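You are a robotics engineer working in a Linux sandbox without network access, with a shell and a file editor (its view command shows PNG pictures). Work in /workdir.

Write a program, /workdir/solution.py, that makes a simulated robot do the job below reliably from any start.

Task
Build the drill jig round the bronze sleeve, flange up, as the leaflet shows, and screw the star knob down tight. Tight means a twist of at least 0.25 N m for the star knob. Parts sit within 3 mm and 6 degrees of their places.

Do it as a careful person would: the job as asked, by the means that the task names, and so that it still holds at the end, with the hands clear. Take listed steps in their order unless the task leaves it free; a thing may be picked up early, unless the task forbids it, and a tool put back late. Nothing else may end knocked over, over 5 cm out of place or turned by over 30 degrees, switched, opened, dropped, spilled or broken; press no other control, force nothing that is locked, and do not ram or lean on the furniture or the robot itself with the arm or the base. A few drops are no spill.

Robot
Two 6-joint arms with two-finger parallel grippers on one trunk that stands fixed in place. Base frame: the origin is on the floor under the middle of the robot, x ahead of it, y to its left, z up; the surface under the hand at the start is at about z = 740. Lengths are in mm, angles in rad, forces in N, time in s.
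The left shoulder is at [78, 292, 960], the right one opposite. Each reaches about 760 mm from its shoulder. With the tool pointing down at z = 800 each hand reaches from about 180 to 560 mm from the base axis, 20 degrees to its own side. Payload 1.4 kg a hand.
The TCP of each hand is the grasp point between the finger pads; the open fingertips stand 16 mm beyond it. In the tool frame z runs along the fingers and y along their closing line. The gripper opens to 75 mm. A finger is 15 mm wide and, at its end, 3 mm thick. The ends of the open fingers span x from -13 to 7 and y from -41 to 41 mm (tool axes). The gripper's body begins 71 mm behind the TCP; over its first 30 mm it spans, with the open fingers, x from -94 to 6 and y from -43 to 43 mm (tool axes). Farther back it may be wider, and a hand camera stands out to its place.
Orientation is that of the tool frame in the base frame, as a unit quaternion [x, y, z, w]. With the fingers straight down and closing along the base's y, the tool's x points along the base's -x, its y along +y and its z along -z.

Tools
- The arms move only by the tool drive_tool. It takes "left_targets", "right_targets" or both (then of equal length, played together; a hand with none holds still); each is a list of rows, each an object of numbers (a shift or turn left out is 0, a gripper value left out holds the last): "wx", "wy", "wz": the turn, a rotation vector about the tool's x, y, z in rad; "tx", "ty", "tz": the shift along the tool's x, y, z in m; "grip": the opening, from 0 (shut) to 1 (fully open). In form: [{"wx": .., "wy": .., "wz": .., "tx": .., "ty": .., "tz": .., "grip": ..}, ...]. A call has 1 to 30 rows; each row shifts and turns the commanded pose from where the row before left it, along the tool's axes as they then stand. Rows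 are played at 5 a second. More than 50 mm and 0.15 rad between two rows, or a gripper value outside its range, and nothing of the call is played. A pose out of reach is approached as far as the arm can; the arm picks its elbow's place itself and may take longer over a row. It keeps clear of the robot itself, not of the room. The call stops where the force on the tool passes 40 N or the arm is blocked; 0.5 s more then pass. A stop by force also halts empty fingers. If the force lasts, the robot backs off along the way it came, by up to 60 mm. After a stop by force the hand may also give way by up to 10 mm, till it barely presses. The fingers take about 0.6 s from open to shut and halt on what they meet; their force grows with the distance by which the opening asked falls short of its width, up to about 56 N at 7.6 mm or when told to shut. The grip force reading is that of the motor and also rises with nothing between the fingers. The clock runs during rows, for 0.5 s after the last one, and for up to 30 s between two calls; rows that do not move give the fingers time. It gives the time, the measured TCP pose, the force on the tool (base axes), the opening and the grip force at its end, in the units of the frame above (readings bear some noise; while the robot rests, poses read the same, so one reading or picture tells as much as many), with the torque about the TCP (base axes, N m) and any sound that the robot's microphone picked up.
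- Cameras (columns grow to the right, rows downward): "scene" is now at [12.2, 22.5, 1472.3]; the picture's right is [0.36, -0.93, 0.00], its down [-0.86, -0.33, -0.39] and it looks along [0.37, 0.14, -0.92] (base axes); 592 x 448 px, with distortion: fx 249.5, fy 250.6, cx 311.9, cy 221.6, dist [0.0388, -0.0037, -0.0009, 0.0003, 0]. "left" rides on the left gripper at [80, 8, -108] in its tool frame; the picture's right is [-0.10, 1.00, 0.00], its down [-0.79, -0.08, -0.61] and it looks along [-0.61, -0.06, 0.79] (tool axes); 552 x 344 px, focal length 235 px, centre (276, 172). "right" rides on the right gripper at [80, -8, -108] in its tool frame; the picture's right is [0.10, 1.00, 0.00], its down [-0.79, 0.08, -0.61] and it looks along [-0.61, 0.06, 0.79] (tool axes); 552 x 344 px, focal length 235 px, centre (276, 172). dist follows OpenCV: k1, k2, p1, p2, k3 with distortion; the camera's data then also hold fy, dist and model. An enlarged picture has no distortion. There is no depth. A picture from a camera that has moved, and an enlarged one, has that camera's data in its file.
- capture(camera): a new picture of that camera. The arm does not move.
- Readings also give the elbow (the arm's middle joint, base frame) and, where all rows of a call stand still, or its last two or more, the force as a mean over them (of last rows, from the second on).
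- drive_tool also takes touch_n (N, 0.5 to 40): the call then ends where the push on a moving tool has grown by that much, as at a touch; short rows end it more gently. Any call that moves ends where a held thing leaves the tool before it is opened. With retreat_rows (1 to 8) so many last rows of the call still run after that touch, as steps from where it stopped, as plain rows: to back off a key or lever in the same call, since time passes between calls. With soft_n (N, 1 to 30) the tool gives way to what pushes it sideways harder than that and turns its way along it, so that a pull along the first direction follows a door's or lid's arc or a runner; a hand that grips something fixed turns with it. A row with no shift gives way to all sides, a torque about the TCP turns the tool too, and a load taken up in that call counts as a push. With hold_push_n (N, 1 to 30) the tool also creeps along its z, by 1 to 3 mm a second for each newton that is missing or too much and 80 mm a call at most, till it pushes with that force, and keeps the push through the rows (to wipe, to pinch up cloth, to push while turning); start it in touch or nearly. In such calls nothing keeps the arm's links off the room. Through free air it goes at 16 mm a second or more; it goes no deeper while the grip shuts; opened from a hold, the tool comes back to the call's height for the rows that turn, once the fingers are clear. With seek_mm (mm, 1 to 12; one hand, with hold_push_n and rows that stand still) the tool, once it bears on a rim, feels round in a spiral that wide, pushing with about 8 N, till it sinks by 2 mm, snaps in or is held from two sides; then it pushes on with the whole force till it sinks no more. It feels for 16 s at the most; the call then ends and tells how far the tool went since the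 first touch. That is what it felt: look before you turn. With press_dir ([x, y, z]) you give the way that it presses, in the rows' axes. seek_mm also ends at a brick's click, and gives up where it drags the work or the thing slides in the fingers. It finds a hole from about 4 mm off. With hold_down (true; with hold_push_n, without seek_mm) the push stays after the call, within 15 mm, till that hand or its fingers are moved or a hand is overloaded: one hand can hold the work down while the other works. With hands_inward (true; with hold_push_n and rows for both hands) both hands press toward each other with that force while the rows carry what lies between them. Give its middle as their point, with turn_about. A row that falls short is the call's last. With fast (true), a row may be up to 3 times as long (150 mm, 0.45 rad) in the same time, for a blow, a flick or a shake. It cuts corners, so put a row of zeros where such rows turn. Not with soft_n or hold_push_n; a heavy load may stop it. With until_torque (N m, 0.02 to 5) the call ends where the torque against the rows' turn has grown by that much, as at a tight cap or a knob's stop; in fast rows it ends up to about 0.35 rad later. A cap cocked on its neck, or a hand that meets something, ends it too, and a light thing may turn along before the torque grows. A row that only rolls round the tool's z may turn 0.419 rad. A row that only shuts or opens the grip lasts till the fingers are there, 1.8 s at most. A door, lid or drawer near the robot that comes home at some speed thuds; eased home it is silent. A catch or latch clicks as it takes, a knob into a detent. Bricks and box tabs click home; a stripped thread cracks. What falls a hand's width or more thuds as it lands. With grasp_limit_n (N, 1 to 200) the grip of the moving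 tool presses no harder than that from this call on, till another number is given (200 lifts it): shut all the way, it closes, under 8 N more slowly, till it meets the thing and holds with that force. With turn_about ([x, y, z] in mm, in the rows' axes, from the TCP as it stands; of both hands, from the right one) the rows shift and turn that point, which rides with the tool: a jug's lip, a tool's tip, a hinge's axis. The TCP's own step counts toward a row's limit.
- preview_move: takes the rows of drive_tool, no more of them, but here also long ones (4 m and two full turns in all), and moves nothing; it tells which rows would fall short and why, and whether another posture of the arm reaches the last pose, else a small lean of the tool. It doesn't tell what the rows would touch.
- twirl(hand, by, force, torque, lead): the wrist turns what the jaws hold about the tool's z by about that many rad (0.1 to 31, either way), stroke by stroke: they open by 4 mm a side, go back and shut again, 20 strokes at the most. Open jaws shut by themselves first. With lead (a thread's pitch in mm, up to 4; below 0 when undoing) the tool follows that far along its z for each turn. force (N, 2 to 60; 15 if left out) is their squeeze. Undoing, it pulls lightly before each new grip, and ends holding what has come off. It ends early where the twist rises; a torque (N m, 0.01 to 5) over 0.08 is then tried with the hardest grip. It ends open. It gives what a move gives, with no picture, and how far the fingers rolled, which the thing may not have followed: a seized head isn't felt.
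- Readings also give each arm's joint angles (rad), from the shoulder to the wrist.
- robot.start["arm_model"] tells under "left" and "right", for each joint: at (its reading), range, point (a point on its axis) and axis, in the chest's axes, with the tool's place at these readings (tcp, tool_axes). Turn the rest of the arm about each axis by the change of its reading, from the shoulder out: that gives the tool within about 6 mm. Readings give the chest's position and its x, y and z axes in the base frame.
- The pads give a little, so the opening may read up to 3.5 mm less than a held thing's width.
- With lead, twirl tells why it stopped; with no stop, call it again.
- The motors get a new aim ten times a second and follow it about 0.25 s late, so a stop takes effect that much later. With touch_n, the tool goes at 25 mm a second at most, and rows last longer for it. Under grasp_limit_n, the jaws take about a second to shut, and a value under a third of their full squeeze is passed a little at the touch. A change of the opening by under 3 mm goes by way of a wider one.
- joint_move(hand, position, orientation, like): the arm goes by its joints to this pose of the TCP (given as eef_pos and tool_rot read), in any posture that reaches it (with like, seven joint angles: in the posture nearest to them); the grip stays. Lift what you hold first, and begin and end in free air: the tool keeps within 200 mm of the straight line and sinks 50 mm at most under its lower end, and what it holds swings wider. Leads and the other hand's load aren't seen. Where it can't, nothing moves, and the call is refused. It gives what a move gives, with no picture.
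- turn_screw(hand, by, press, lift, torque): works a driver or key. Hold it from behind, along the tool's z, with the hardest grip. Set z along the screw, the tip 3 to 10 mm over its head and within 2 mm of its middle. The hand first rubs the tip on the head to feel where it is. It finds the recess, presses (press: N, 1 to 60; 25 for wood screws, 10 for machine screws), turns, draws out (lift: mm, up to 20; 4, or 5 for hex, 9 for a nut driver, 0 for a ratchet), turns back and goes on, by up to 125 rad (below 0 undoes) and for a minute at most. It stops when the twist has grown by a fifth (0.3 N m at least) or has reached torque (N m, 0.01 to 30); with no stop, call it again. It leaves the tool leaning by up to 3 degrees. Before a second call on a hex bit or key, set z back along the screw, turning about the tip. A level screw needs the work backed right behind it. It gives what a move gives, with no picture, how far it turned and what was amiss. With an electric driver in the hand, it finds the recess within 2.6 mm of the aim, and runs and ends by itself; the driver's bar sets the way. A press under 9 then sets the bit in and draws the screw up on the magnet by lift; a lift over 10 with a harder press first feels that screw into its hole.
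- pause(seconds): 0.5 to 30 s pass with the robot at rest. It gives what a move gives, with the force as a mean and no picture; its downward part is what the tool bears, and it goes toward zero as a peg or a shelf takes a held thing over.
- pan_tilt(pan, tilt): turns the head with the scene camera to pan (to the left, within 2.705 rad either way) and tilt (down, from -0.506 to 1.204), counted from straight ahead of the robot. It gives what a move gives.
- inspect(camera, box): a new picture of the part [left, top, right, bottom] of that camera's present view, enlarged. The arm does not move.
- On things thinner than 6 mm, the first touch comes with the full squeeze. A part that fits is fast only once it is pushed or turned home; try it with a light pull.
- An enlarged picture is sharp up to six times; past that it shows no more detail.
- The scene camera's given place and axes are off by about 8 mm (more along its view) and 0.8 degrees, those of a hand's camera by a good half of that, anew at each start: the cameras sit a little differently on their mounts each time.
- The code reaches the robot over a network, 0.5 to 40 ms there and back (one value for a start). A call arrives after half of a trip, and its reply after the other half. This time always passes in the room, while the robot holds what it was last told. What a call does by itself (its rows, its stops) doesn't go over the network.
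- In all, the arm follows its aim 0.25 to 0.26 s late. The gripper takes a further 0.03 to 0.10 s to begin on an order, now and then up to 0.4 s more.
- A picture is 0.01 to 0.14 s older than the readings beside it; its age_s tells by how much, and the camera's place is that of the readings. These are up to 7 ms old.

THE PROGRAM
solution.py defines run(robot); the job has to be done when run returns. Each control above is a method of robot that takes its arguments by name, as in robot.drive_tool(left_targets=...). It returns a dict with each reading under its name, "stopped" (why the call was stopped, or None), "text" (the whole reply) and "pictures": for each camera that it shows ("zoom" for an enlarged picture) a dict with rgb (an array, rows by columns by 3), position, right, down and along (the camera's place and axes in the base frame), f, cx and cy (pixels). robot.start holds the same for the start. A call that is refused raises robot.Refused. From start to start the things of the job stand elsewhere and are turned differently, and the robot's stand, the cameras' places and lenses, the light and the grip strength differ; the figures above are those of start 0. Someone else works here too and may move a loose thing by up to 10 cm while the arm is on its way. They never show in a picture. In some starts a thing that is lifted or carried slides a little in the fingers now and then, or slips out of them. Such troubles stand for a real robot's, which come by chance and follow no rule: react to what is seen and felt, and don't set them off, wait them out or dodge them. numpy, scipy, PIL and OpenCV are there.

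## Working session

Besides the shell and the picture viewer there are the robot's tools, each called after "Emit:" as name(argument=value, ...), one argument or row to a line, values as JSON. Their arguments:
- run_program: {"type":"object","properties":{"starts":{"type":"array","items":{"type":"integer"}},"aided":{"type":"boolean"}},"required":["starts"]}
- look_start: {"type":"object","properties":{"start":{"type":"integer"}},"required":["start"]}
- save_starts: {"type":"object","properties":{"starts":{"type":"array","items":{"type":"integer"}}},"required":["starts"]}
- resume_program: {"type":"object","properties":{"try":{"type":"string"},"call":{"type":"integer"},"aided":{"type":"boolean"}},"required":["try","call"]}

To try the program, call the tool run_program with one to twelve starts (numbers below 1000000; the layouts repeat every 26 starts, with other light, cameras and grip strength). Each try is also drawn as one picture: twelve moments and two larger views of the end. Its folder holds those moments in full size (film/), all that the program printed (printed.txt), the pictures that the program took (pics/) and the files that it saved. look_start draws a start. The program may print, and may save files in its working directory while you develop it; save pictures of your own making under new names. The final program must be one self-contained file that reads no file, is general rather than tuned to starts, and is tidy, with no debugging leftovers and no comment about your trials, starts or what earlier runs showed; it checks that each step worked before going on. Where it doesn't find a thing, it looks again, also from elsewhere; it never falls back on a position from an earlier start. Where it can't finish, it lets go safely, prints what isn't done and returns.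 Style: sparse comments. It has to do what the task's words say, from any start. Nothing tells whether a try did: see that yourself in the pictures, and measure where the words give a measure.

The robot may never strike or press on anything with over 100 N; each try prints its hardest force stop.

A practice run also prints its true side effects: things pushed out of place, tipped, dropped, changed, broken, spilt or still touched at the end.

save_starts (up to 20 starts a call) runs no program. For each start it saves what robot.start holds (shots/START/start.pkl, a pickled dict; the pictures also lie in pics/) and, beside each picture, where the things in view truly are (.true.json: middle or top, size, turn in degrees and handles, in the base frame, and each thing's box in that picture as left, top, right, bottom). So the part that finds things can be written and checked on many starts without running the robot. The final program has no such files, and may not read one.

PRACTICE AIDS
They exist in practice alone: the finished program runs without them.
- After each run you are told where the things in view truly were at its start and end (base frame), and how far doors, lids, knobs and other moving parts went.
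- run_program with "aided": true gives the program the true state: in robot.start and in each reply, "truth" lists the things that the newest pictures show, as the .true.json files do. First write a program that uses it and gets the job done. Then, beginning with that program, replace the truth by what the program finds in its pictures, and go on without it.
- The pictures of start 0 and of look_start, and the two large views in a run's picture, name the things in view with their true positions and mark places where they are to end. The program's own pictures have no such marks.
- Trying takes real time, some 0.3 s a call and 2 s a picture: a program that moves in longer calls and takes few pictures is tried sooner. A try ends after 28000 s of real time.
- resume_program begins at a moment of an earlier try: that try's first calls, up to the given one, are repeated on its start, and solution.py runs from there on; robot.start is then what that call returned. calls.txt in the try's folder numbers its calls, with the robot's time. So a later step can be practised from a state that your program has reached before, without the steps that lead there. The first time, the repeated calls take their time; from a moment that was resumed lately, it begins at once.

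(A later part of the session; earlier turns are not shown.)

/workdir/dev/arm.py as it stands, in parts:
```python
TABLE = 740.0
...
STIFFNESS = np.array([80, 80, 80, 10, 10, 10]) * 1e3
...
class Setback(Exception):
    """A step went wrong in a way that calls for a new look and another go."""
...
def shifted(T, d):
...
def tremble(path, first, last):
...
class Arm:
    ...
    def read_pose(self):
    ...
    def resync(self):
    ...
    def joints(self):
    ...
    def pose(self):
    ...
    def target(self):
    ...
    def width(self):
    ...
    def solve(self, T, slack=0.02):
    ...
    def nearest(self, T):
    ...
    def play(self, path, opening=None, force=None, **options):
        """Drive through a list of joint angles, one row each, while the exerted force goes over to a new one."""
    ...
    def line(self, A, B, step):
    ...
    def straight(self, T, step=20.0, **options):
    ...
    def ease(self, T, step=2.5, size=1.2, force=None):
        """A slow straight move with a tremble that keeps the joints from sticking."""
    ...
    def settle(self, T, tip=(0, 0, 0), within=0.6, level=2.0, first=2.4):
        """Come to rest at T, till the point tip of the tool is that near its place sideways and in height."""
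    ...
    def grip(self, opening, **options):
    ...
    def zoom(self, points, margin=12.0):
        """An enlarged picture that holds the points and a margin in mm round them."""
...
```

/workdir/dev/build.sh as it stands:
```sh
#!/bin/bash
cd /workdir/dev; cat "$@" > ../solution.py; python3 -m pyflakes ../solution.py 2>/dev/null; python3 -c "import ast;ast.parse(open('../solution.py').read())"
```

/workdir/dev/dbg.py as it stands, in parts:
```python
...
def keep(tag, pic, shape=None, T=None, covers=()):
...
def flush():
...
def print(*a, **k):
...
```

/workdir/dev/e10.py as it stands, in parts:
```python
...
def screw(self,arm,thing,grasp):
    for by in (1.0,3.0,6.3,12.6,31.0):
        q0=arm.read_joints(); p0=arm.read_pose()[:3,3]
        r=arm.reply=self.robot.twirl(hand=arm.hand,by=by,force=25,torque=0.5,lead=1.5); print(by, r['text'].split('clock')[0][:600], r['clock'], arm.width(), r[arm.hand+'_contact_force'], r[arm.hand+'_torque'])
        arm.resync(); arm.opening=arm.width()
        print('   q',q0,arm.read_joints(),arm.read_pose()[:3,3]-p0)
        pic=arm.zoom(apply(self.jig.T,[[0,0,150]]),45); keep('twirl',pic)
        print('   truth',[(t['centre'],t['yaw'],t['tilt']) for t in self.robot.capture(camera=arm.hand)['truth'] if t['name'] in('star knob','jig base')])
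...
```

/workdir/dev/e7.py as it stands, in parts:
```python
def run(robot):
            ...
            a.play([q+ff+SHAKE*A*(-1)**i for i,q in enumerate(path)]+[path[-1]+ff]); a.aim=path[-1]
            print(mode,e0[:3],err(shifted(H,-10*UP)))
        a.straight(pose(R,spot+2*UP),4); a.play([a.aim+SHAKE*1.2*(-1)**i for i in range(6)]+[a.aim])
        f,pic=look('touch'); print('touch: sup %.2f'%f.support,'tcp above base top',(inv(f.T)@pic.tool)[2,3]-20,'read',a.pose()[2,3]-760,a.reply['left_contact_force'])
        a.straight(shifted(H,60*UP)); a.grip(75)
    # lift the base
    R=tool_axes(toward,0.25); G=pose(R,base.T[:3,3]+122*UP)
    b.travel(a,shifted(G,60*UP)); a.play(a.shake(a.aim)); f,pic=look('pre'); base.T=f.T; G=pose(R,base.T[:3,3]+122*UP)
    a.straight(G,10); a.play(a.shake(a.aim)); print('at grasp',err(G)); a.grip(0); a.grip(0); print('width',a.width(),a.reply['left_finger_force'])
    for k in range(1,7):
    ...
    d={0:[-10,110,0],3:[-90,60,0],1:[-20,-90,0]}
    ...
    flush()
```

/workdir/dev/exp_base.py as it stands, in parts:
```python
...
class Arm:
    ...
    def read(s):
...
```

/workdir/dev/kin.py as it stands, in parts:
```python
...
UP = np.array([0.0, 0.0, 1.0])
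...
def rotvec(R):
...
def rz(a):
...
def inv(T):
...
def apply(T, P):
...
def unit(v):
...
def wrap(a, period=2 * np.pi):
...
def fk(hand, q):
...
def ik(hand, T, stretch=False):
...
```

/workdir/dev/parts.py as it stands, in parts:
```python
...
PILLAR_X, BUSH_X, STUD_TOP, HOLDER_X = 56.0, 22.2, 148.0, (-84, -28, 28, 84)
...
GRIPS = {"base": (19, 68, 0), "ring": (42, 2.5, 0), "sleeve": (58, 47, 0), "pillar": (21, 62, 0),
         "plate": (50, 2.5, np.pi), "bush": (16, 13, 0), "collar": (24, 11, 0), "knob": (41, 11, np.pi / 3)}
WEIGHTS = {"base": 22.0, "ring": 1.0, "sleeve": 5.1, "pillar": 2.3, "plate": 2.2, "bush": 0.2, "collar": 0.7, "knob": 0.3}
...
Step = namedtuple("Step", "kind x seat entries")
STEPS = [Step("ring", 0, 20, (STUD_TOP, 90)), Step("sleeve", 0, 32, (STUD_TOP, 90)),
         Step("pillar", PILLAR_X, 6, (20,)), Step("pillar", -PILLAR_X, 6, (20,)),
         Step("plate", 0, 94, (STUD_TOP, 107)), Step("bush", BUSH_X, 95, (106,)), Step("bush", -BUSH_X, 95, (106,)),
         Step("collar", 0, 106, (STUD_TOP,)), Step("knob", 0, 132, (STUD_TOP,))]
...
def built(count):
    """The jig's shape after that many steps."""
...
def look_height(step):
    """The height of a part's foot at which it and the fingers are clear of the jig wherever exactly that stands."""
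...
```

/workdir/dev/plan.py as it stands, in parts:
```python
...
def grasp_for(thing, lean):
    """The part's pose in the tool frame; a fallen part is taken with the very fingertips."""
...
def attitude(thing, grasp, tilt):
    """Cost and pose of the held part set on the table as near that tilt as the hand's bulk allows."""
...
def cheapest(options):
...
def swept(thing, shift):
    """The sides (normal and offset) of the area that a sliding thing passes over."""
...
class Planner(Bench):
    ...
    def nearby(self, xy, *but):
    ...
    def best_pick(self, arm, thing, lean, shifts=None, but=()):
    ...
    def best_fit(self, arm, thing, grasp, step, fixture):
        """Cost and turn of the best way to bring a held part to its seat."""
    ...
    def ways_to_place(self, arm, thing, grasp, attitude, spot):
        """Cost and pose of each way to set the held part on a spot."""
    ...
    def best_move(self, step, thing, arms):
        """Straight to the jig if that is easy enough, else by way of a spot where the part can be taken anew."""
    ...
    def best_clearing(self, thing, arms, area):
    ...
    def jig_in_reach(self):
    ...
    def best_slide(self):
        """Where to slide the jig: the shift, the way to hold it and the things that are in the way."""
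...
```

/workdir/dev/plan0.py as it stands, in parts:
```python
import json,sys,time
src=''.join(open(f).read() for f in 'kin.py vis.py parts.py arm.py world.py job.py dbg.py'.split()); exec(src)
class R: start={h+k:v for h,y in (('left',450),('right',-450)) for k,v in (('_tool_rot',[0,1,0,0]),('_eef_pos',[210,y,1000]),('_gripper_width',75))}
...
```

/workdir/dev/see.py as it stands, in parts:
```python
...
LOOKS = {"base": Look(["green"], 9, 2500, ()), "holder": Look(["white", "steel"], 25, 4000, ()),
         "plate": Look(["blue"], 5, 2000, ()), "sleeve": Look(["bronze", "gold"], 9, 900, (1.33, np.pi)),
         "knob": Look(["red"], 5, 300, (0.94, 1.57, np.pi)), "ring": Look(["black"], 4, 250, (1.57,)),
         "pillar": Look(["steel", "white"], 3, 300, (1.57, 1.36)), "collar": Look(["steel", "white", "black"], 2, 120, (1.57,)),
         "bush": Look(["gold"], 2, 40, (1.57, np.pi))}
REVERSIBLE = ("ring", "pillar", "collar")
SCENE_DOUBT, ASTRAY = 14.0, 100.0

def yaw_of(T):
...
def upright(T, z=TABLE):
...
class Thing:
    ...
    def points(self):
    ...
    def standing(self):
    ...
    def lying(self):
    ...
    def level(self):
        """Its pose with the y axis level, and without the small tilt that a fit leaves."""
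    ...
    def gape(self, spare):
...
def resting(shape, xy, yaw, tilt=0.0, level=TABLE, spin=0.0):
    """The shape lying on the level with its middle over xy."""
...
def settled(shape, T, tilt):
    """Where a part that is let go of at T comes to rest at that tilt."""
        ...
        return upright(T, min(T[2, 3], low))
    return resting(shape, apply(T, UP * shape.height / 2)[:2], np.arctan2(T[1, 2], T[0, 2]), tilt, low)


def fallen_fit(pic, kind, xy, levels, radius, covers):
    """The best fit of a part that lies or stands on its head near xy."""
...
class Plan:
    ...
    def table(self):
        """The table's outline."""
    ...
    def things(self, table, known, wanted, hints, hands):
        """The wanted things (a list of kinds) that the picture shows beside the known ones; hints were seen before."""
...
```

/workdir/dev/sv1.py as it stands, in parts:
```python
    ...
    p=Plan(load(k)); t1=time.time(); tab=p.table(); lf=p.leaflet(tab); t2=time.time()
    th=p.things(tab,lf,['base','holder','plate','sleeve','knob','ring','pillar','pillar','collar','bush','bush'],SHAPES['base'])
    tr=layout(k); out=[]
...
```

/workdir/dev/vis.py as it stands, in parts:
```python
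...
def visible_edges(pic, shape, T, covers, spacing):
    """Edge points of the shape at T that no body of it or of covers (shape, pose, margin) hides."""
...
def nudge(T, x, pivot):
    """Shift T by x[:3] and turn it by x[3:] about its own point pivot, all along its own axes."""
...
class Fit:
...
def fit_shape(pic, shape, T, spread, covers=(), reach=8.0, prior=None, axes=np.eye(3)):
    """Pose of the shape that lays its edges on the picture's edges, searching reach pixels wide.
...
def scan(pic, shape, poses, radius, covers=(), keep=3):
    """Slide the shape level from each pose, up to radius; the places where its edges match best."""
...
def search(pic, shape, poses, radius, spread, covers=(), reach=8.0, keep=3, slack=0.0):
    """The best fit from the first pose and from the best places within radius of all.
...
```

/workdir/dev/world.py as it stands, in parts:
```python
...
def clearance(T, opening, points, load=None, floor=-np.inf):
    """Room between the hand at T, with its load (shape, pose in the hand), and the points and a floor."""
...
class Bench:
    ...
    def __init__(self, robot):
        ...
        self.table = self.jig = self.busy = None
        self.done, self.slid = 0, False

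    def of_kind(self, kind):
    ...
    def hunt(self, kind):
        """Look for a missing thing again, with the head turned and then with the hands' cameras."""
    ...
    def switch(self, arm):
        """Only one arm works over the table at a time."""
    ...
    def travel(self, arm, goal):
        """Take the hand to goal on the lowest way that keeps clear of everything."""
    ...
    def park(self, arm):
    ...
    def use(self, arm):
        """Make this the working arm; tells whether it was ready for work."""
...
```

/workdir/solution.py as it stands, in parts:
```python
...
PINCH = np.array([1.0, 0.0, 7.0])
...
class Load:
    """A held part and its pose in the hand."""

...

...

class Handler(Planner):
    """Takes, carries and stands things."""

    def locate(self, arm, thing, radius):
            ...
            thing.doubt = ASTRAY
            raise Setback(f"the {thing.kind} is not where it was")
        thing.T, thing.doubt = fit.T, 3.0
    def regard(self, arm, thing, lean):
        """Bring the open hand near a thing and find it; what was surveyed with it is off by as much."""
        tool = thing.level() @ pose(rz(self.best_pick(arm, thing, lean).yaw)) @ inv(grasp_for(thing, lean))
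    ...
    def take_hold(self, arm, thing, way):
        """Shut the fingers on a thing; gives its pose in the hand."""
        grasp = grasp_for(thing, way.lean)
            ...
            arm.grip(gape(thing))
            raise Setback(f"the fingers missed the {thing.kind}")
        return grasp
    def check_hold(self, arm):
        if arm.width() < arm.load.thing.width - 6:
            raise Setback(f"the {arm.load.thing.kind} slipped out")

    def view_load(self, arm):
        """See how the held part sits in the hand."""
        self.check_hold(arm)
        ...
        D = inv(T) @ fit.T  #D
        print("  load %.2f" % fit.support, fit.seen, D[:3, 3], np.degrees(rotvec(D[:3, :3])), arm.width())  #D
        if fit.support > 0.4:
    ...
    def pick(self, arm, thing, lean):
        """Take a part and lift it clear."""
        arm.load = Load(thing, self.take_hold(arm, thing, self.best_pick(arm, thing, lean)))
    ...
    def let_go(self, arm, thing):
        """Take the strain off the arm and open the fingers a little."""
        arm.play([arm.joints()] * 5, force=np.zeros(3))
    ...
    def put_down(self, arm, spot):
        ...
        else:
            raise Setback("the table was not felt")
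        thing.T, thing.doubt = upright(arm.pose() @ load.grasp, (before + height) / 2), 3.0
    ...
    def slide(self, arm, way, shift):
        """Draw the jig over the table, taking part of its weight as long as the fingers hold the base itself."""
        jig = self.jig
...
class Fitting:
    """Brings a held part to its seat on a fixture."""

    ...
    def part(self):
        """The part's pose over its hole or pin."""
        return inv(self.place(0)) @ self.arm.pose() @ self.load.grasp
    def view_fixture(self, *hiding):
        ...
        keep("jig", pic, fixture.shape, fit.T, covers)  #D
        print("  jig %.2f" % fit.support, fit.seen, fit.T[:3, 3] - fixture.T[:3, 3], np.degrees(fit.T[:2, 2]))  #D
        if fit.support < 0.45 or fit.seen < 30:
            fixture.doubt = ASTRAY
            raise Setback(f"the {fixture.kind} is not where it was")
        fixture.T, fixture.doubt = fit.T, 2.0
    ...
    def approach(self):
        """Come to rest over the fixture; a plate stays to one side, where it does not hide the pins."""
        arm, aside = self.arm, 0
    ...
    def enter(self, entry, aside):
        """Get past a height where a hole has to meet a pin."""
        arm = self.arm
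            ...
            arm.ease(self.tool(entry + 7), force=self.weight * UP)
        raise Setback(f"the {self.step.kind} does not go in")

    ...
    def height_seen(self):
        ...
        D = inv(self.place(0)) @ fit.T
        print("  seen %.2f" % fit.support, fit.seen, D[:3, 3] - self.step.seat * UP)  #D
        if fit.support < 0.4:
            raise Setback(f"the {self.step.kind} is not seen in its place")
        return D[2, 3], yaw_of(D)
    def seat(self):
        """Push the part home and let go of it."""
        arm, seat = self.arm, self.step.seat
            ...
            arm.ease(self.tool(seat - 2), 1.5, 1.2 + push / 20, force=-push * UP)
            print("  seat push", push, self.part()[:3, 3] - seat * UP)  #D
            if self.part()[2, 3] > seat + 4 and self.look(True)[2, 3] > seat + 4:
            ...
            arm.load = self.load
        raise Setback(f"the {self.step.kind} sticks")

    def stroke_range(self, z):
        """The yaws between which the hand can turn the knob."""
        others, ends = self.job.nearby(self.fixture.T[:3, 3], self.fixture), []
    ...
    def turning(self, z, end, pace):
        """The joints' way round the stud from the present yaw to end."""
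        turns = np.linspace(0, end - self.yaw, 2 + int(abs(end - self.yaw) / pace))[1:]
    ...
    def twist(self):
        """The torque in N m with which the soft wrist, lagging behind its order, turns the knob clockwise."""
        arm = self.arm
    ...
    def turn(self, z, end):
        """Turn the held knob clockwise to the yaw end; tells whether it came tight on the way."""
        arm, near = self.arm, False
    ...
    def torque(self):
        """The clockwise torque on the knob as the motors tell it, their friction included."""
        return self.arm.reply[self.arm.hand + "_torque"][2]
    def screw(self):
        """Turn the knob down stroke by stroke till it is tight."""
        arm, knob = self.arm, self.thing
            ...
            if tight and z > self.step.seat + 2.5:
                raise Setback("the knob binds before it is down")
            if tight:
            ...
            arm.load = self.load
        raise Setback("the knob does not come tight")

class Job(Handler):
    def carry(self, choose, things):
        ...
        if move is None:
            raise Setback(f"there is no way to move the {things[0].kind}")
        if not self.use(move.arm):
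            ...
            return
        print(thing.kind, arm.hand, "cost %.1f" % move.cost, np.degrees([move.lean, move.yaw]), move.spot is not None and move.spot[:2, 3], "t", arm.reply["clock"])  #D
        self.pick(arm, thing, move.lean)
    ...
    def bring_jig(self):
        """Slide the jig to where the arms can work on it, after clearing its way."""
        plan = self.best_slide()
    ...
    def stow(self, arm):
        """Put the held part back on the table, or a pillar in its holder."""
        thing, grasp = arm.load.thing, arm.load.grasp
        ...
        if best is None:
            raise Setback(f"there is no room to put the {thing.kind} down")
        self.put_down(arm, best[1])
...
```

```bash
cd /workdir/dev && cat > job.py <<'EOF'


TIGHT = 0.55


class Load:
    """A held part and its pose in the hand."""

    def __init__(self, thing, grasp):
        self.thing, self.grasp = thing, grasp

    def tool(self, T):
        return T @ inv(self.grasp)

    def squared(self):
        """The grasp with the part turned about its own axis till its y axis lies along the closing line."""
        return self.grasp @ pose(rz(np.arctan2(-self.grasp[1, 0], self.grasp[1, 1])))


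def swivelled(T, angle, about):
    return pose(rz(angle), about - rz(angle) @ about) @ T


class Handler(Planner):
    """Takes, carries and stands things."""

    def sight(self, arm, thing, radius):
        """The best fit of a thing within radius of its supposed place, in the hand's camera."""
        pic = arm.zoom(thing.points(), 0.8 * radius + 4)
        covers, rough = self.covers(pic, arm, thing), radius > 10
        T, give = (thing.T, 0.05) if thing.lying() else (thing.level(), 0.008)
        turns = (0, -0.2, 0.2, -0.4, 0.4) if thing.lying() else SWIVELS.get(thing.kind, (0,))
        poses = [shifted(swivelled(T, a, thing.middle()), z * UP) for a in turns for z in (0, -8, 8)]
        spread = [radius, radius, min(radius / 2, 5), give, give, 0.2 if len(turns) > 1 else 1e-4]
        fit = search(pic, thing.shape, poses if rough else poses[:1], radius, spread, covers, 10, slack=0.006)
        if rough and LOOKS[thing.kind].tilts and fit.support < (0.6 if thing.standing() else 0.8):
            xy, levels = thing.middle()[:2], thing.points()[:, 2].min() + np.array([0, -9, 9, 20])
            poses = [resting(thing.shape, xy, a, level=z) for z in levels for a in SWIVELS.get(thing.kind, (0,))]
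            other = max(search(pic, thing.shape, poses, radius, [radius, radius, 5, 0.008, 0.008, 0.2], covers, 10, slack=0.004),
                        fallen_fit(pic, thing.kind, xy, levels, radius, covers), key=lambda f: f.support * (f.seen > 25))
            print("  other state %.2f / %.2f" % (other.support, fit.support), other.seen, other.T[:3, 2])  #D
            fit = other if other.support > max(fit.support + 0.06, 0.58) else fit
        keep("locate " + thing.kind, pic, thing.shape, fit.T, covers)  #D
        print("  locate", thing.kind, "%.2f" % fit.support, fit.seen, fit.T[:3, 3], fit.T[:3, 3] - thing.T[:3, 3], "" if fit.T[2, 2] > .95 else fit.T[:3, 2])  #D
        return fit if fit.support >= 0.5 and fit.seen >= 25 else None

    def locate(self, arm, thing, radius):
        """Put a thing's place right; gives how far it was off."""
        fit = self.sight(arm, thing, radius)
        if fit is None:
            thing.doubt = ASTRAY
            raise Setback(f"the {thing.kind} is not where it was")
        middle = apply(fit.T, UP * thing.shape.height / 2)
        twin = min(self.of_kind(thing.kind), key=lambda t: np.linalg.norm(t.middle() - middle))
        error = middle - twin.middle()
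        twin.T, thing.T, thing.doubt = thing.T, fit.T, 3.0
        return error

    def regard(self, arm, thing, lean):
        """Bring the open hand near a thing and find it; what was surveyed with it is off by as much."""
        tool = thing.level() @ self.best_pick(arm, thing, lean).turn @ inv(grasp_for(thing, lean))
        back = 50 + thing.points()[:, 2].max() - apply(tool, 15 * UP)[2]
        arm.opening = 75
        self.travel(arm, shifted(tool, -back * unit(tool[:3, 2] - 0.5 * UP)))
        steady = thing.doubt >= SCENE_DOUBT and thing.standing()
        error = self.locate(arm, thing, 12 + 2 * thing.doubt) * [1, 1, 0]
        for other in self.things:
            if steady and other.doubt >= SCENE_DOUBT and np.linalg.norm(error) < 25:
                other.T = shifted(other.T, error)

    def close_in(self, arm, thing, way):
        """Bring the open fingers round a thing; tells whether it stayed in sight and in its place."""
        grasp = grasp_for(thing, way.lean)

        def tool(z=0.0):
            return shifted(thing.level() @ way.turn, z * UP) @ inv(grasp)

        def in_place(radius):
            fit = self.sight(arm, thing, radius)
            thing.T, thing.doubt = (fit.T, 3.0) if fit else (thing.T, SCENE_DOUBT - 1)
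            return fit is not None

        over = min(thing.points()[:, 2].max() - apply(tool(), 15 * UP)[2], 42) + 10
        others = self.nearby(thing.T[:3, 3], thing)
        others = others[others[:, 2] > thing.points()[:, 2].min() + 2]
        arm.opening = thing.gape(next((spare for spare in (22, 16) if clearance(tool(), thing.gape(spare), others) > 6), 10))
        self.travel(arm, tool(over))
        arm.settle(tool(over), PINCH, 2.0, 4.0)
        if not in_place(6):
            return False
        arm.settle(tool(9), PINCH, 1.5, 3.0, first=1.4)
        if not thing.standing() and not in_place(4):
            return False
        for _ in range(3):
            arm.settle(tool(), PINCH, 0.9, 1.5, first=1.2)
            if not in_place(4):
                self.withdraw(arm, over)
                return False
            miss = apply(arm.pose(), PINCH) - apply(tool(), PINCH)
            print("  at grasp", miss)  #D
            if np.linalg.norm(miss) < 2.0:
                break
        return True

    def take_hold(self, arm, thing, way):
        """Shut the fingers on a thing; gives its pose in the hand."""
        grasp, opening = inv(arm.pose()) @ (thing.T if thing.lying() else thing.level()) @ way.turn, arm.opening
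        grasp[1, 3] -= apply(grasp, UP * thing.shape.height / 2)[1]
        arm.grip(thing.gape(5))
        arm.grip(0, grasp_limit_n=200)
        print("  width", arm.width(), arm.reply[arm.hand + "_finger_force"])  #D
        if not thing.width - 5 < arm.width() < thing.gape(3):
            arm.grip(opening)
            self.withdraw(arm, 30)
            raise Setback(f"the fingers missed the {thing.kind}")
        return grasp

    def check_hold(self, arm):
        if arm.width() < arm.load.thing.width - 6:
            raise Setback(f"the {arm.load.thing.kind} slipped out")

    def view_load(self, arm):
        """See how the held part sits in the hand."""
        self.check_hold(arm)
        thing, grasp = arm.load.thing, arm.load.grasp
        pic = arm.zoom(apply(arm.pose() @ grasp, thing.shape.skin), 7)
        covers, T, axes = self.covers(pic, arm, thing), pic.tool @ grasp, pic.tool[:3, :3]
        spread = [4, 1, 4, 0.015, 0.1, 0.02 if thing.standing() else 0.05]
        fit = fit_shape(pic, thing.shape, T, spread, covers, 14, axes=axes)
        if fit.support < 0.65:
            swung = [pic.tool @ nudge(np.eye(4), np.array([0, 0, z, 0, a, 0]), PINCH) @ grasp @ pose(rz(spin))
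                     for a in (-0.6, -0.45, -0.3, -0.15, 0, 0.15, 0.3, 0.45, 0.6) for z in (-4, 0, 4, 8)
                     for spin in (SWIVELS["knob"] if thing.kind == "knob" and thing.lying() else (0,))]
            fit = max([fit] + [fit_shape(pic, thing.shape, U, spread, covers, 10, axes=axes)
                               for _, U in scan(pic, thing.shape, swung, 9, covers, 5)], key=lambda f: f.support)
        keep("load " + thing.kind, pic, thing.shape, fit.T, covers)  #D
        D = inv(T) @ fit.T  #D
        print("  load %.2f" % fit.support, fit.seen, D[:3, 3], np.degrees(rotvec(D[:3, :3])), arm.width())  #D
        if fit.support > 0.4:
            arm.load.grasp = inv(pic.tool) @ fit.T

    def lift(self, arm, thing, way):
        """Take a part and lift it clear."""
        arm.load = Load(thing, self.take_hold(arm, thing, way))
        self.things.remove(thing)
        start = arm.pose()
        arm.force_at = apply(arm.load.grasp, UP * thing.shape.height / 2)
        arm.ease(shifted(start, 3 * UP), 1.0, force=WEIGHTS[thing.kind] * UP)
        if thing.kind == "pillar" and thing.standing():
            arm.ease(shifted(start, 22 * UP), 1.5)
        clear = fk(arm.hand, arm.nearest(shifted(start, 42 * UP)))
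        arm.straight(clear, 8)
        self.check_hold(arm)
        arm.settle(clear, PINCH, 3.0, 4.0, first=1.5)
        self.view_load(arm)

    def let_go(self, arm, thing):
        """Take the strain off the arm and open the fingers a little."""
        arm.play([arm.joints()] * 5, force=np.zeros(3))
        arm.load = None
        arm.grip(thing.gape(9))

    def withdraw(self, arm, rise=25.0):
        arm.ease(shifted(arm.target(), rise * UP), 4.0)

    def resting_place(self, arm, wish):
        """The tilt and pose at which the part, as it is now held, can be set down; like wish if that is given."""
        thing, grasp = arm.load.thing, arm.load.squared()
        tilts = [a for a in (0.0,) * (thing.kind != "pillar") + LOOKS[thing.kind].tilts if a < np.pi]
        for tilt in sorted(tilts, key=lambda a: a if wish is None else abs(a - np.arccos(min(wish[2, 2], 1)))):
            held = attitude(thing, grasp, tilt)[1]
            if held is None:
                continue
            if wish is not None:
                ways = self.ways_to_place(arm, thing, grasp, held, apply(wish, UP * thing.shape.height / 2)[:2])
                if ways:
                    return tilt, min(ways, key=lambda w: w[0] + 8 * np.linalg.norm(rotvec(w[1][:3, :3].T @ wish[:3, :3])))[1]
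            spots = sorted(self.spots(thing, arm, np.arccos(-(held @ inv(grasp))[2, 2])), key=lambda s: s[0])[:12]
            best = cheapest((cost + rough, T) for rough, xy in spots for cost, T in self.ways_to_place(arm, thing, grasp, held, xy)[:1])
            if best:
                return tilt, best[1]
        raise Setback(f"there is no room to put the {thing.kind} down")

    def put_down(self, arm, wish=None):
        """Set the held part on the table."""
        load, thing = arm.load, arm.load.thing
        for _ in range(3):
            grasp = load.squared()
            tilt, spot = self.resting_place(arm, wish)
            self.travel(arm, shifted(spot, 28 * UP) @ inv(grasp))
            arm.settle(shifted(spot, 28 * UP) @ inv(grasp), PINCH, 3.0, 4.0)
            self.view_load(arm)
            if np.linalg.norm(rotvec(grasp[:3, :3].T @ load.squared()[:3, :3])) < 0.06:
                break
        height = np.inf
        for depth in (12, 3, -5, -13, -21, -29):
            arm.ease(shifted(spot, depth * UP) @ inv(load.squared()), 2.0, force=(WEIGHTS[thing.kind] - 1.5) * UP)
            self.check_hold(arm)
            before, height = height, apply(arm.pose() @ load.grasp, thing.shape.skin)[:, 2].min()
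            print("  down", depth, height - TABLE)  #D
            if before - height < 2.5:
                break
        else:
            raise Setback("the table was not felt")
        arm.ease(arm.pose(), force=-0.5 * UP)
        thing.T, thing.doubt = settled(thing.shape, arm.pose() @ (load.squared() if tilt else load.grasp), tilt), 3.0
        self.let_go(arm, thing)
        self.things.append(thing)
        self.withdraw(arm, thing.points()[:, 2].max() + 15 - apply(arm.pose(), 15 * UP)[2])
        self.locate(arm, thing, 8 if spot[2, 2] > 0.999 else 25)

    def slide(self, arm, way, shift):
        """Draw the jig over the table, taking part of its weight as long as the fingers hold the base itself."""
        jig = self.jig
        grasp = self.take_hold(arm, jig, way)
        start, relief = arm.pose(), 11.0 * (self.done < 2)
        arm.force_at, pull = PINCH, 0.3 * (WEIGHTS["base"] - relief) * unit(shift)
        arm.ease(start, force=relief * UP)
        for share in np.linspace(0, 1, 2 + int(np.linalg.norm(shift) / 25))[1:]:
            goal = shifted(start, share * shift)
            moved = arm.ease(goal, 3.0, force=relief * UP + pull)
            lag = apply(goal, PINCH) - apply(arm.pose(), PINCH)
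            print("  slide", lag, pull, np.degrees(rotvec(arm.pose()[:3, :3] @ goal[:3, :3].T)), arm.width(), arm.reply[arm.hand + "_contact_force"])  #D
            pull = pull + 0.2 * lag * [1, 1, 0]
            if not moved or np.linalg.norm(pull) > 25 or arm.width() < jig.width - 6:
                break
        jig.T, jig.doubt = upright(arm.pose() @ grasp @ inv(way.turn), jig.T[2, 3]), 6.0
        self.slid = True
        arm.ease(arm.pose(), force=np.zeros(3))
        self.let_go(arm, jig)
        arm.grip(jig.gape(22))
        self.withdraw(arm, STUD_TOP + 15 - jig.tips)
        self.locate(arm, jig, 15)


class Fitting:
    """Brings a held part to its seat on a fixture."""

    def __init__(self, job, arm, step, fixture, turn):
        self.job, self.arm, self.step, self.fixture, self.yaw = job, arm, step, fixture, yaw_of(turn)
        self.load, self.thing = arm.load, arm.load.thing
        self.weight, self.begun = WEIGHTS[step.kind], False

    def place(self, z, dx=0.0, dy=0.0):
        return self.fixture.T @ pose(rz(self.yaw), [self.step.x, 0, 0]) @ pose(p=[dx, dy, z])

    def tool(self, z, dx=0.0, dy=0.0):
        return self.load.tool(self.place(z, dx, dy))

    def part(self):
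        """The part's pose over its hole or pin."""
        return inv(self.place(0)) @ self.arm.pose() @ self.load.grasp

    def view_fixture(self, *hiding):
        fixture, arm, rough = self.fixture, self.arm, self.fixture.doubt > 2
        pic = arm.zoom(fixture.points(), 4 + fixture.doubt)
        covers, T = self.job.covers(pic, arm, fixture) + list(hiding), fixture.level()
        if not rough and len(visible_edges(pic, fixture.shape, T, covers, 4.0)[0]) < 150:
            return pic
        fit = Fit(T, 0.0, 0, None) if rough else fit_shape(pic, fixture.shape, T, [2, 2, 2, 0.006, 0.006, 0.02], covers, 8)
        for radius, turns, lifts in ((8 + 2 * fixture.doubt, (0,), (0, -5, 5)), (40, (0, -0.1, 0.1), (0, -8, 8, -16, 16))):
            if fit.support < 0.45:
                poses = [T @ pose(rz(a), z * UP) for a in turns for z in lifts]
                fit = search(pic, fixture.shape, poses, radius, [6, 6, 4, 0.006, 0.006, 0.04], covers, 8)
        keep("jig", pic, fixture.shape, fit.T, covers)  #D
        print("  jig %.2f" % fit.support, fit.seen, fit.T[:3, 3] - fixture.T[:3, 3], np.degrees(fit.T[:2, 2]))  #D
        if fit.support < 0.45 or fit.seen < 30:
            fixture.doubt = ASTRAY
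            raise Setback(f"the {fixture.kind} is not where it was")
        fixture.T, fixture.doubt = fit.T, 2.0
        return pic

    def look(self, at_load):
        self.job.check_hold(self.arm)
        if at_load:
            self.job.view_load(self.arm)
        self.view_fixture()
        print("  part at", self.part()[:3, 3], np.degrees(rotvec(self.part()[:3, :3])))  #D
        return self.part()

    def hover(self, z, dy, within, at_load):
        for _ in range(3):
            self.arm.settle(self.tool(z, 0, dy), self.load.grasp[:3, 3], 0.6 * within, first=1.3)
            D, at_load = self.look(at_load), False
            if np.hypot(D[0, 3], D[1, 3] - dy) < within and np.linalg.norm(rotvec(D[:3, :3])) < 0.017:
                break

    def approach(self):
        """Come to rest over the fixture; a plate stays to one side, where it does not hide the pins."""
        arm, aside, height = self.arm, 0, look_height(self.step)
        if self.step.kind == "plate":
            aside = min((-1, 1), key=lambda k: abs(np.linalg.norm(self.tool(0, 0, 60 * k)[:2, 3] - arm.shoulder) - 330))
        over = next((T for dy in (70, 55) for T in [self.tool(height, 0, dy * aside)] if arm.solve(T) is not None),
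                    self.tool(height, 0, 42 * aside))
        self.fixture.doubt = max(self.fixture.doubt, 4.0)
        self.job.travel(arm, over)
        arm.settle(over, self.load.grasp[:3, 3], 3.0, 4.0)
        self.look(True)
        return aside

    def enter(self, entry, aside):
        """Get past a height where a hole has to meet a pin."""
        arm = self.arm
        within = 2.0 if entry == STUD_TOP and self.step.kind in ("ring", "sleeve") else 1.0

        def entered():
            print("  pushed", self.part()[:3, 3] - entry * UP, arm.reply[arm.hand + "_contact_force"])  #D
            self.job.check_hold(arm)
            return self.part()[2, 3] < entry - 4.5

        for attempt in range(4):
            far = self.part()[2, 3] > entry + 25
            if far:
                arm.ease(self.tool(entry + 10), 4.0, force=self.weight * UP)
            if aside:
                self.hover(entry + 9, 30 * aside, 3.0, attempt > 0)
            self.hover(entry + 4.5, 0, within, attempt > 0 or far)
            arm.settle(self.tool(entry - 1), self.load.grasp[:3, 3], 0.8 * within, 2.5, first=1.2)
            arm.ease(self.tool(entry - 6), 0.9, force=(self.weight - 3 - attempt) * UP)
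            if entered():
                return
            miss = np.clip(self.look(True)[:2, 3], -3, 3)
            if entered():
                return
            turn = np.linspace(0, 8 * np.pi, 48)
            spiral = np.minimum(turn / 3.5, 5.0)[:, None] * np.c_[np.cos(turn), np.sin(turn)] - miss
            spiral *= np.minimum(turn[::-1] / 2, 1)[:, None]
            arm.play(tremble([arm.nearest(self.tool(entry - 6, *d)) for d in spiral], 1.0, 1.0))
            if entered():
                return
            arm.ease(self.tool(entry + 7), force=self.weight * UP)
        raise Setback(f"the {self.step.kind} does not go in")

    def finish(self, aside=0):
        """From wherever over its seat the part is held."""
        for entry in self.step.entries:
            if self.part()[2, 3] > entry - 4.5:
                self.enter(entry, aside if entry == STUD_TOP else 0)
        if self.step.kind == "knob":
            self.screw()
        else:
            self.seat()

    def height_seen(self, heights):
        """The height over the fixture's foot and the yaw of the part, let go of; None if it is not there."""
        pic = self.view_fixture((self.thing.shape, self.place(heights[0]), 2.0))
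        covers = self.job.covers(pic, self.arm)
        covers = [(shape, T, -0.3 if shape is self.fixture.shape else margin) for shape, T, margin in covers]
        spread = [0.4, 0.4, 5, 0.004, 0.004, 0.1 if self.step.kind == "knob" else 0.004]
        turns = SWIVELS["knob"] if self.step.kind == "knob" else (0,)
        fit = max((fit_shape(pic, self.thing.shape, self.place(h) @ pose(rz(a)), spread, covers, 6)
                   for h in heights for a in turns), key=lambda f: f.support)
        keep("seat", pic, self.thing.shape, fit.T, covers)  #D
        D = inv(self.place(0)) @ fit.T
        print("  seen %.2f" % fit.support, fit.seen, D[:3, 3] - self.step.seat * UP)  #D
        return (D[2, 3], yaw_of(D)) if fit.support > (0.4 if len(heights) < 3 else 0.55) else None

    def released_at(self):
        seen = self.height_seen([self.part()[2, 3], self.step.seat])
        if seen is None:
            raise Setback(f"the {self.step.kind} is not seen in its place")
        return seen

    def take_again(self, z, spin):
        self.yaw += wrap(spin, self.thing.period or 1e-3)
        self.arm.settle(self.tool(z), PINCH, 1.0, 1.5, first=1.2)
        self.arm.grip(self.thing.gape(8))
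        self.arm.grip(0)
        self.arm.load = self.load
        self.job.check_hold(self.arm)

    def resume(self):
        """Finish with a part that was left on its pin or in its hole; tells whether it was there."""
        arm, step = self.arm, self.step
        self.thing.T, self.fixture.doubt = self.place(step.seat), max(self.fixture.doubt, 6.0)
        self.load.grasp = grasp_for(self.thing, np.arctan2(-self.load.grasp[0, 2], -self.load.grasp[2, 2]))
        self.job.travel(arm, self.tool(look_height(step) + 25))
        seen = self.height_seen(np.r_[np.arange(step.seat, step.entries[0], 4), step.entries[0]])
        if seen and (step.kind == "knob" or seen[0] > step.seat + 2):
            arm.opening = self.thing.gape(16)
            arm.ease(self.tool(seen[0] + 9), 4.0)
            self.take_again(*seen)
            self.finish()
        return seen is not None

    def seat(self):
        """Push the part home and let go of it."""
        arm, seat = self.arm, self.step.seat
        arm.ease(self.tool(seat + 4), 3.0, force=self.weight * UP)
        for push in (2, 7, 14):
            arm.ease(self.tool(seat - 2), 1.5, 1.2 + push / 20, force=-push * UP)
            print("  seat push", push, self.part()[:3, 3] - seat * UP)  #D
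            if self.part()[2, 3] > seat + 4 and self.look(True)[2, 3] > seat + 4:
                continue
            self.job.let_go(arm, self.thing)
            if self.released_at()[0] < seat + 2:
                return
            arm.grip(0)
            arm.load = self.load
        raise Setback(f"the {self.step.kind} sticks")

    def stroke_range(self, z):
        """The yaws between which the hand can turn the knob."""
        others, ends = self.job.nearby(self.fixture.T[:3, 3], self.fixture), []
        for sense in (-1, 1):
            for a in sense * np.arange(0, 4.5, 0.06):
                T = self.load.tool(self.place(z) @ pose(rz(a)))
                if self.arm.solve(T, 0.15) is None or clearance(T, 75, others) < 15:
                    break
            ends.append(self.yaw + a - 0.06 * sense)
        return ends

    def turning(self, z, end, pace):
        """The joints' way round the stud from the present yaw to end."""
        turns = np.linspace(0, end - self.yaw, 2 + int(abs(end - self.yaw) / pace))[1:]
        return [self.arm.nearest(self.load.tool(self.place(z) @ pose(rz(a)))) for a in turns]

    def twist(self):
        """The torque in N m with which the soft wrist, lagging behind its order, turns the knob clockwise."""
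        arm = self.arm
        order = fk(arm.hand, ik(arm.hand, arm.order, True) - arm.trim)
        return -rotvec(order[:3, :3] @ arm.read_pose()[:3, :3].T)[2] * STIFFNESS[5] / 1000

    def torque(self):
        """The clockwise torque on the knob as the motors tell it, their friction included."""
        return self.arm.reply[self.arm.hand + "_torque"][2]

    def turn(self, z, end):
        """Turn the held knob clockwise to the yaw end; tells whether it came tight on the way."""
        arm, near, firm = self.arm, False, self.yaw
        while self.yaw > end + 0.12:
            if near:
                arm.play(self.turning(z, self.yaw - 0.075 - 0.1 * min(self.torque(), 0.5), 0.2) * 4, force=-1 * UP)
            else:
                near = not arm.play(self.turning(z, end, 0.06)[:15], force=-3 * UP, until_torque=0.2)
            self.job.check_hold(arm)
            self.yaw += wrap(yaw_of(self.part()))
            print("  turn", near, "%.2f" % self.twist(), "%.3f" % self.yaw, self.part()[:3, 3], arm.reply[arm.hand + "_torque"], arm.width())  #D
            least = min(self.torque(), self.twist())
            firm = firm if least > 0.42 else self.yaw
            if least > TIGHT or firm - self.yaw > 0.5:
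                return True
            near = self.torque() > 0.2 or (near and arm.reply["stopped"] is not None)
        return False

    def screw(self):
        """Turn the knob down stroke by stroke till it is tight."""
        arm, knob = self.arm, self.thing
        z, self.begun = self.part()[2, 3], True
        low, high = self.stroke_range(z)
        print("  strokes", low, self.yaw, high)  #D
        for _ in range(40):
            tight = self.turn(z, low)
            self.job.let_go(arm, knob)
            arm.grip(75)
            self.load.grasp = grasp_for(knob, 0.0)
            if not tight:
                back = self.yaw + knob.period * int((high - self.yaw) / knob.period)
                arm.play(self.turning(z, back, 0.12))
                self.yaw = back
                arm.settle(self.tool(z), PINCH, 1.5, 2.0, first=1.3)
            z, spin = self.released_at()
            if tight and z > self.step.seat + 2.5:
                raise Setback("the knob binds before it is down")
            if tight:
                return
            self.take_again(z, spin)
        raise Setback("the knob does not come tight")


class Job(Handler):
    fitting = None

    def carry(self, choose, things):
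        """Make the best move that choose(thing, arms) gives, weighed anew once the hand has seen the part."""
        move = cheapest(choose(thing, self.arms) for thing in things)
        if move is None:
            raise Setback(f"there is no way to move the {things[0].kind}")
        if not self.use(move.arm):
            return
        arm, thing = move.arm, move.thing
        self.regard(arm, thing, move.lean)
        move = choose(thing, [arm])
        if not move:
            return
        print(thing.kind, arm.hand, "cost %.1f" % move.cost, np.degrees([move.lean, yaw_of(move.turn)]), move.spot is not None and (move.spot[:2, 3], move.spot[:3, 2]), "t", arm.reply["clock"])  #D
        way = self.best_pick(arm, thing, move.lean)
        if not self.close_in(arm, thing, way):
            return
        self.lift(arm, thing, way)
        if move.spot is not None:
            return self.put_down(arm, move.spot)
        fitting = Fitting(self, arm, STEPS[self.done], self.jig, move.turn)
        aside = fitting.approach()
        self.fitting = fitting
        fitting.finish(aside)
        self.mark_fitted(arm)

    def clear_of_jig(self, arm):
        self.withdraw(arm, max(self.jig.T[2, 3] + STUD_TOP + 35 - arm.target()[2, 3], 40))

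    def mark_fitted(self, arm):
        step = STEPS[self.done]
        self.done, self.fitting = self.done + 1, None
        self.jig.shape = built(self.done)
        if step.kind in ("sleeve", "plate"):
            self.jig.width, tips, self.jig.period = GRIPS[step.kind]
            self.jig.tips = step.seat + tips
        self.clear_of_jig(arm)

    def bring_jig(self):
        """Slide the jig to where the arms can work on it, after clearing its way."""
        plan = self.best_slide()
        if plan is None:
            self.anchored = True
            return
        shift, way, blockers = plan
        print("slide", shift, way.arm.hand, np.degrees([way.lean, yaw_of(way.turn)]), [t.kind for t in blockers])  #D
        if blockers:
            area = swept(self.jig, shift)
            return self.carry(lambda thing, arms: self.best_clearing(thing, arms, area), blockers)
        if self.use(way.arm):
            self.regard(way.arm, self.jig, way.lean)
            if self.close_in(way.arm, self.jig, way):
                self.slide(way.arm, way, shift)

    def advance(self):
        step, fitting = STEPS[self.done], self.fitting
        if not self.of_kind("base"):
            self.hunt("base")
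        if fitting:
            self.switch(fitting.arm)
            if fitting.resume():
                return self.mark_fitted(fitting.arm)
            self.fitting = None
        if not self.of_kind(step.kind):
            self.hunt(step.kind)
        if not self.anchored and not self.jig_in_reach():
            return self.bring_jig()
        self.carry(lambda thing, arms: self.best_move(step, thing, arms), self.of_kind(step.kind))

    def stow(self, arm):
        """Put the held part back on the table, or a pillar in its holder."""
        thing, grasp = arm.load.thing, arm.load.grasp
        thing.T = arm.pose() @ grasp
        if self.fitting:
            self.fitting = None
            rise = max(self.jig.T[2, 3] + STUD_TOP + 12 - thing.T[2, 3], 5)
            arm.ease(shifted(arm.pose(), rise * UP), 3.0, force=WEIGHTS[thing.kind] * UP)
        steps = [Step("pillar", x, 6, (20,)) for x in HOLDER_X if thing.kind == "pillar"]
        best = cheapest((*self.best_fit(arm, thing, grasp, step, holder), step, holder)
                        for holder in self.of_kind("holder") for step in steps)
        if best is None:
            return self.put_down(arm)
        fitting = Fitting(self, arm, best[2], best[3], best[1])
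        fitting.finish(fitting.approach())
        self.withdraw(arm, 55)

    def empty_hands(self):
        for arm in self.arms:
            load, arm.load = arm.load, None
            if load:
                arm.play([arm.aim] * 5)
            if load and arm.width() > load.thing.width - 6:
                arm.load = load
                if self.fitting and self.fitting.begun:
                    self.let_go(arm, load.thing)
                else:
                    self.stow(arm)
            arm.force = np.zeros(3)
        if self.fitting and self.fitting.arm.target()[2, 3] < TABLE + STUD_TOP + 60:
            self.fitting.arm.grip(self.fitting.thing.gape(9))
            self.clear_of_jig(self.fitting.arm)

    def attempt(self, *actions):
        """Do these things in turn; tells whether they went well."""
        try:
            for action in actions:
                action()
        except (Setback, self.robot.Refused) as trouble:
            print("SETBACK", trouble, self.busy and self.busy.reply["clock"])  #D
            self.trouble = trouble
            for arm in self.arms if not isinstance(trouble, Setback) else ():
                arm.resync()
            return False
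        finally:  #D
            flush()  #D
        return True

    def work(self):
        well, setbacks = False, 0
        for _ in range(120):
            well = self.attempt(*[self.empty_hands, self.survey] * (not well), self.advance)
            setbacks += not well
            if self.done == len(STEPS) or setbacks > MAX_SETBACKS:
                break
        if self.done < len(STEPS):
            print(f"Not done ({self.trouble}):", ", ".join(step.kind for step in STEPS[self.done:]))
        self.attempt(self.empty_hands)
        for arm in self.arms:
            self.attempt(lambda: self.park(arm))


MAX_SETBACKS = 20


def run(robot):
    Job(robot).work()
EOF
python3 - <<'EOF'
import re
s=open('world.py').read()
s=s.replace("self.done, self.slid = 0, False","self.done, self.slid, self.anchored, self.trouble = 0, False, False, \"too many moves\"")
open('world.py','w').write(s)
s=open('see.py').read()
s=s.replace('REVERSIBLE = ("ring", "pillar", "collar")','REVERSIBLE = ("ring", "pillar", "collar")\nSWIVELS = {"knob": (0, -0.26, 0.26, 0.52), "plate": (0, -0.12, 0.12), "base": (0, -0.12, 0.12)}')
s=s.replace("return resting(shape, apply(T, UP * shape.height / 2)[:2], np.arctan2(T[1, 2], T[0, 2]), tilt, low)","return resting(shape, apply(T, UP * shape.height / 2)[:2], np.arctan2(T[1, 2], T[0, 2]), tilt, low, np.pi / 6)")
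open('see.py','w').write(s)
EOF
./build.sh $(cat files.txt); cd /workdir; grep -n "Refused" -r runs/*/printed.txt | head -3; cat runs/026_start5/printed.txt; cat runs/026_start4/printed.txt
```

```text
runs/009_start0/printed.txt:17:    raise Refused(got["refused"])
runs/009_start0/printed.txt:18:Refused: row 1 steps farther than a row can; nothing moved
runs/009_start3/printed.txt:17:    raise Refused(got["refused"])
SETBACK the sleeve slipped out 111.6
SETBACK the sleeve slipped out 444.6
SETBACK there is no way to move the sleeve 450.3
SETBACK there is no way to move the sleeve 450.3
Not done: sleeve, pillar, pillar, plate, bush, bush, collar, knob
SETBACK the pillar is not where it was 639.7
```

```bash
cd /workdir/dev && python3 - <<'EOF'
s=open('job.py').read()
s=s.replace("""        grasp, opening = inv(arm.pose()) @ (thing.T if thing.lying() else thing.level()) @ way.turn, arm.opening
""","""        place = thing.T if thing.kind == "knob" and thing.lying() else thing.level()
        grasp, opening = inv(arm.pose()) @ place @ way.turn, arm.opening
""")
open('job.py','w').write(s)
s=open('sv1.py').read()
s=s.replace("SHAPES['base'])","[],[])")
open('sv1.py','w').write(s)
EOF
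(time python3 sv1.py 1 2 3 4 5 6 > /tmp/sv_a.txt 2>&1) 2>&1 | grep real & (time python3 sv1.py 7 8 9 10 11 12 > /tmp/sv_b.txt 2>&1) 2>&1 | grep real; wait; cat /tmp/sv_a.txt /tmp/sv_b.txt | cut -c1-420
```

```text
real	1m20.774s
real	1m27.267s
```

```bash
cd /workdir/dev && sleep 5; cat /tmp/sv_a.txt /tmp/sv_b.txt | cut -c1-420; free -m; ps aux | grep python | head
```

```text
               total        used        free      shared  buff/cache   available
Mem:            3987         356        3397          13         459        3630
Swap:              0           0           0
agent     4964  0.0  0.0   4320  2648 ?        S    23:35   0:00 grep python
```

```bash
cd /workdir/dev && /usr/bin/time -v timeout 100 python3 -u -X faulthandler sv1.py 1 2>&1 | egrep -v "^\s+(Page|Swaps|File system|Socket|Signals|Volun|Invol|Average|Major|Minor)" | cut -c1-400 | head -40; cat log.txt | head
```

```text
bash: line 123: /usr/bin/time: No such file or directory
7 3.5 4.1 6.9 s 1 base -8,-3 y0; ring -6,-2; sleeve -8,-2; pillar -4,-2; bush -7,-1; pillar -3,-2; bush -3,-5; plate -11,-3 y1; collar -3,-3; knob -2,-4 y0; holder -3,-2 y0
     bas:0.85/0.97 hol:0.73/0.99 pla:0.84/0.90 sle:0.80/1.00 kno:0.90/1.00 rin:0.80/0.79 pil:0.81/0.86 pil:0.83/0.73 col:0.74/0.66 col:0.53/0.15(0.0 2 3.8 4.8 6.5 s 1 base -7,8 y0; ring 1,7; sleeve -1,6; pillar -5,5; bush -8,6; pillar -6,6; bush -6,4; plate -2,5 y0; collar -4,4; knob -3,5 y0; holder -8,7 y0
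     bas:0.79/0.99 hol:0.73/0.99 pla:0.81/0.99 sle:0.77/1.00 kno:0.84/0.99 rin:0.80/0.80 rin:0.57/0.57(-0.0 [336. 623. 761.]) pil:0.68/0.95 pil:0.66/0.78 col:0.76/0.60 col:0.59/0.29(-0.0 [360. 639. 752.]) col:0.48/0.17(0.0 [ 329. -219.  752.]) bus:0.73/0.98 bus:0.73/9 2.4 3.2 7.4 s 1 base -19,-11 y0; ring -21,-15; sleeve -23,-8; pillar -23,-4; bush -17,-4; pillar -22,-3; bush -29,1; plate -28,-18 y0; collar -18,-3; knob -17,-1 y0; holder -21,-2 y0
     bas:0.86/0.96 hol:0.67/0.98 pla:0.78/0.90 sle:0.72/0.98 kno:0.83/1.00 rin:0.70/0.82 pil:0.60/0.90 pil:0.63/0.78 col:0.71/0.63 col:0.49/0.11(-0.0 [319.  62. 752.]) bus:0.61/0.98 bus:0.69/0.97
10 2.6 3.4 8.4 s 1 base -14,-4 y0; ring -15,-4; sleeve -8,-6; pillar -5,-2; bush -4,0; pillar -4,-2; bush -4,-4; plate -9,-3 y1; collar -5,-5; knob -7,0 y0; holder -4,-2 y0
     bas:0.83/0.92 hol:0.72/1.00 pla:0.77/0.97 sle:0.76/1.00 kno:0.87/1.00 rin:0.51/-0.39(0.2 [171. 399. 760.]) rin:0.51/-0.38(0.2 [ 180. -127.  759.]) rin:0.61/0.58(-0.0 [324. 643. 762.]) rin:0.77/0.76 pil:0.76/0.94 pil:0.76/0.82 col:0.61/0.49(-0.0 [5 2.9 2.6 5.3 s 1 base 0,-11 y0; ring 0,-10; sleeve 0,-9; p11 2.6 3.1 8.4 s 1 base 4,-2 y0; ring 7,-3; sleeve 8,-7; pillar 2,-3; bush 4,0; pillar 1,-2; bush 1,0; plate 5,-7 y0; collar 5,-4; knob 2,0 y0
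     bas:0.85/0.98 hol:0.70/0.99 pla:0.84/0.98 sle:0.77/1.00 kno:0.88/0.99 rin:0.82/0.82 rin:0.45/0.54(-0.1 [293. 740. 762.]) pil:0.71/0.93 pil:0.73/0.86 col:0.46 3.1 5.3 7.0 s 1 base -5,-12 y0; ring -1,-9; sleeve -2,-12; pillar -3,-10; bush -1,-8; pillar -2,-8; bush -112 3.1 3.8 4.9 s 1 base -11,-8 y0; ring -9,-10; sleeve -10,-11; pillar -12,-6; bush -10,-6; pillar -13,-5; bush -10,-5; plate -13,-11 y0; collar -13,-9; knob -15,-6 y0; holder -13,-5 y0
     bas:0.87/0.98 hol:0.75/0.99 pla:0.84/0.93 sle:0.80/1.00 kno:0.87/0.99 rin:0.80/0.81 pil:0.75/0.84 pil:0.79/0.72 col:0.78/0.54 col:0.52/0.13(0.0 [346. 144. 752.]) bus:0.76/0.98 bus:0.78/0.98
```

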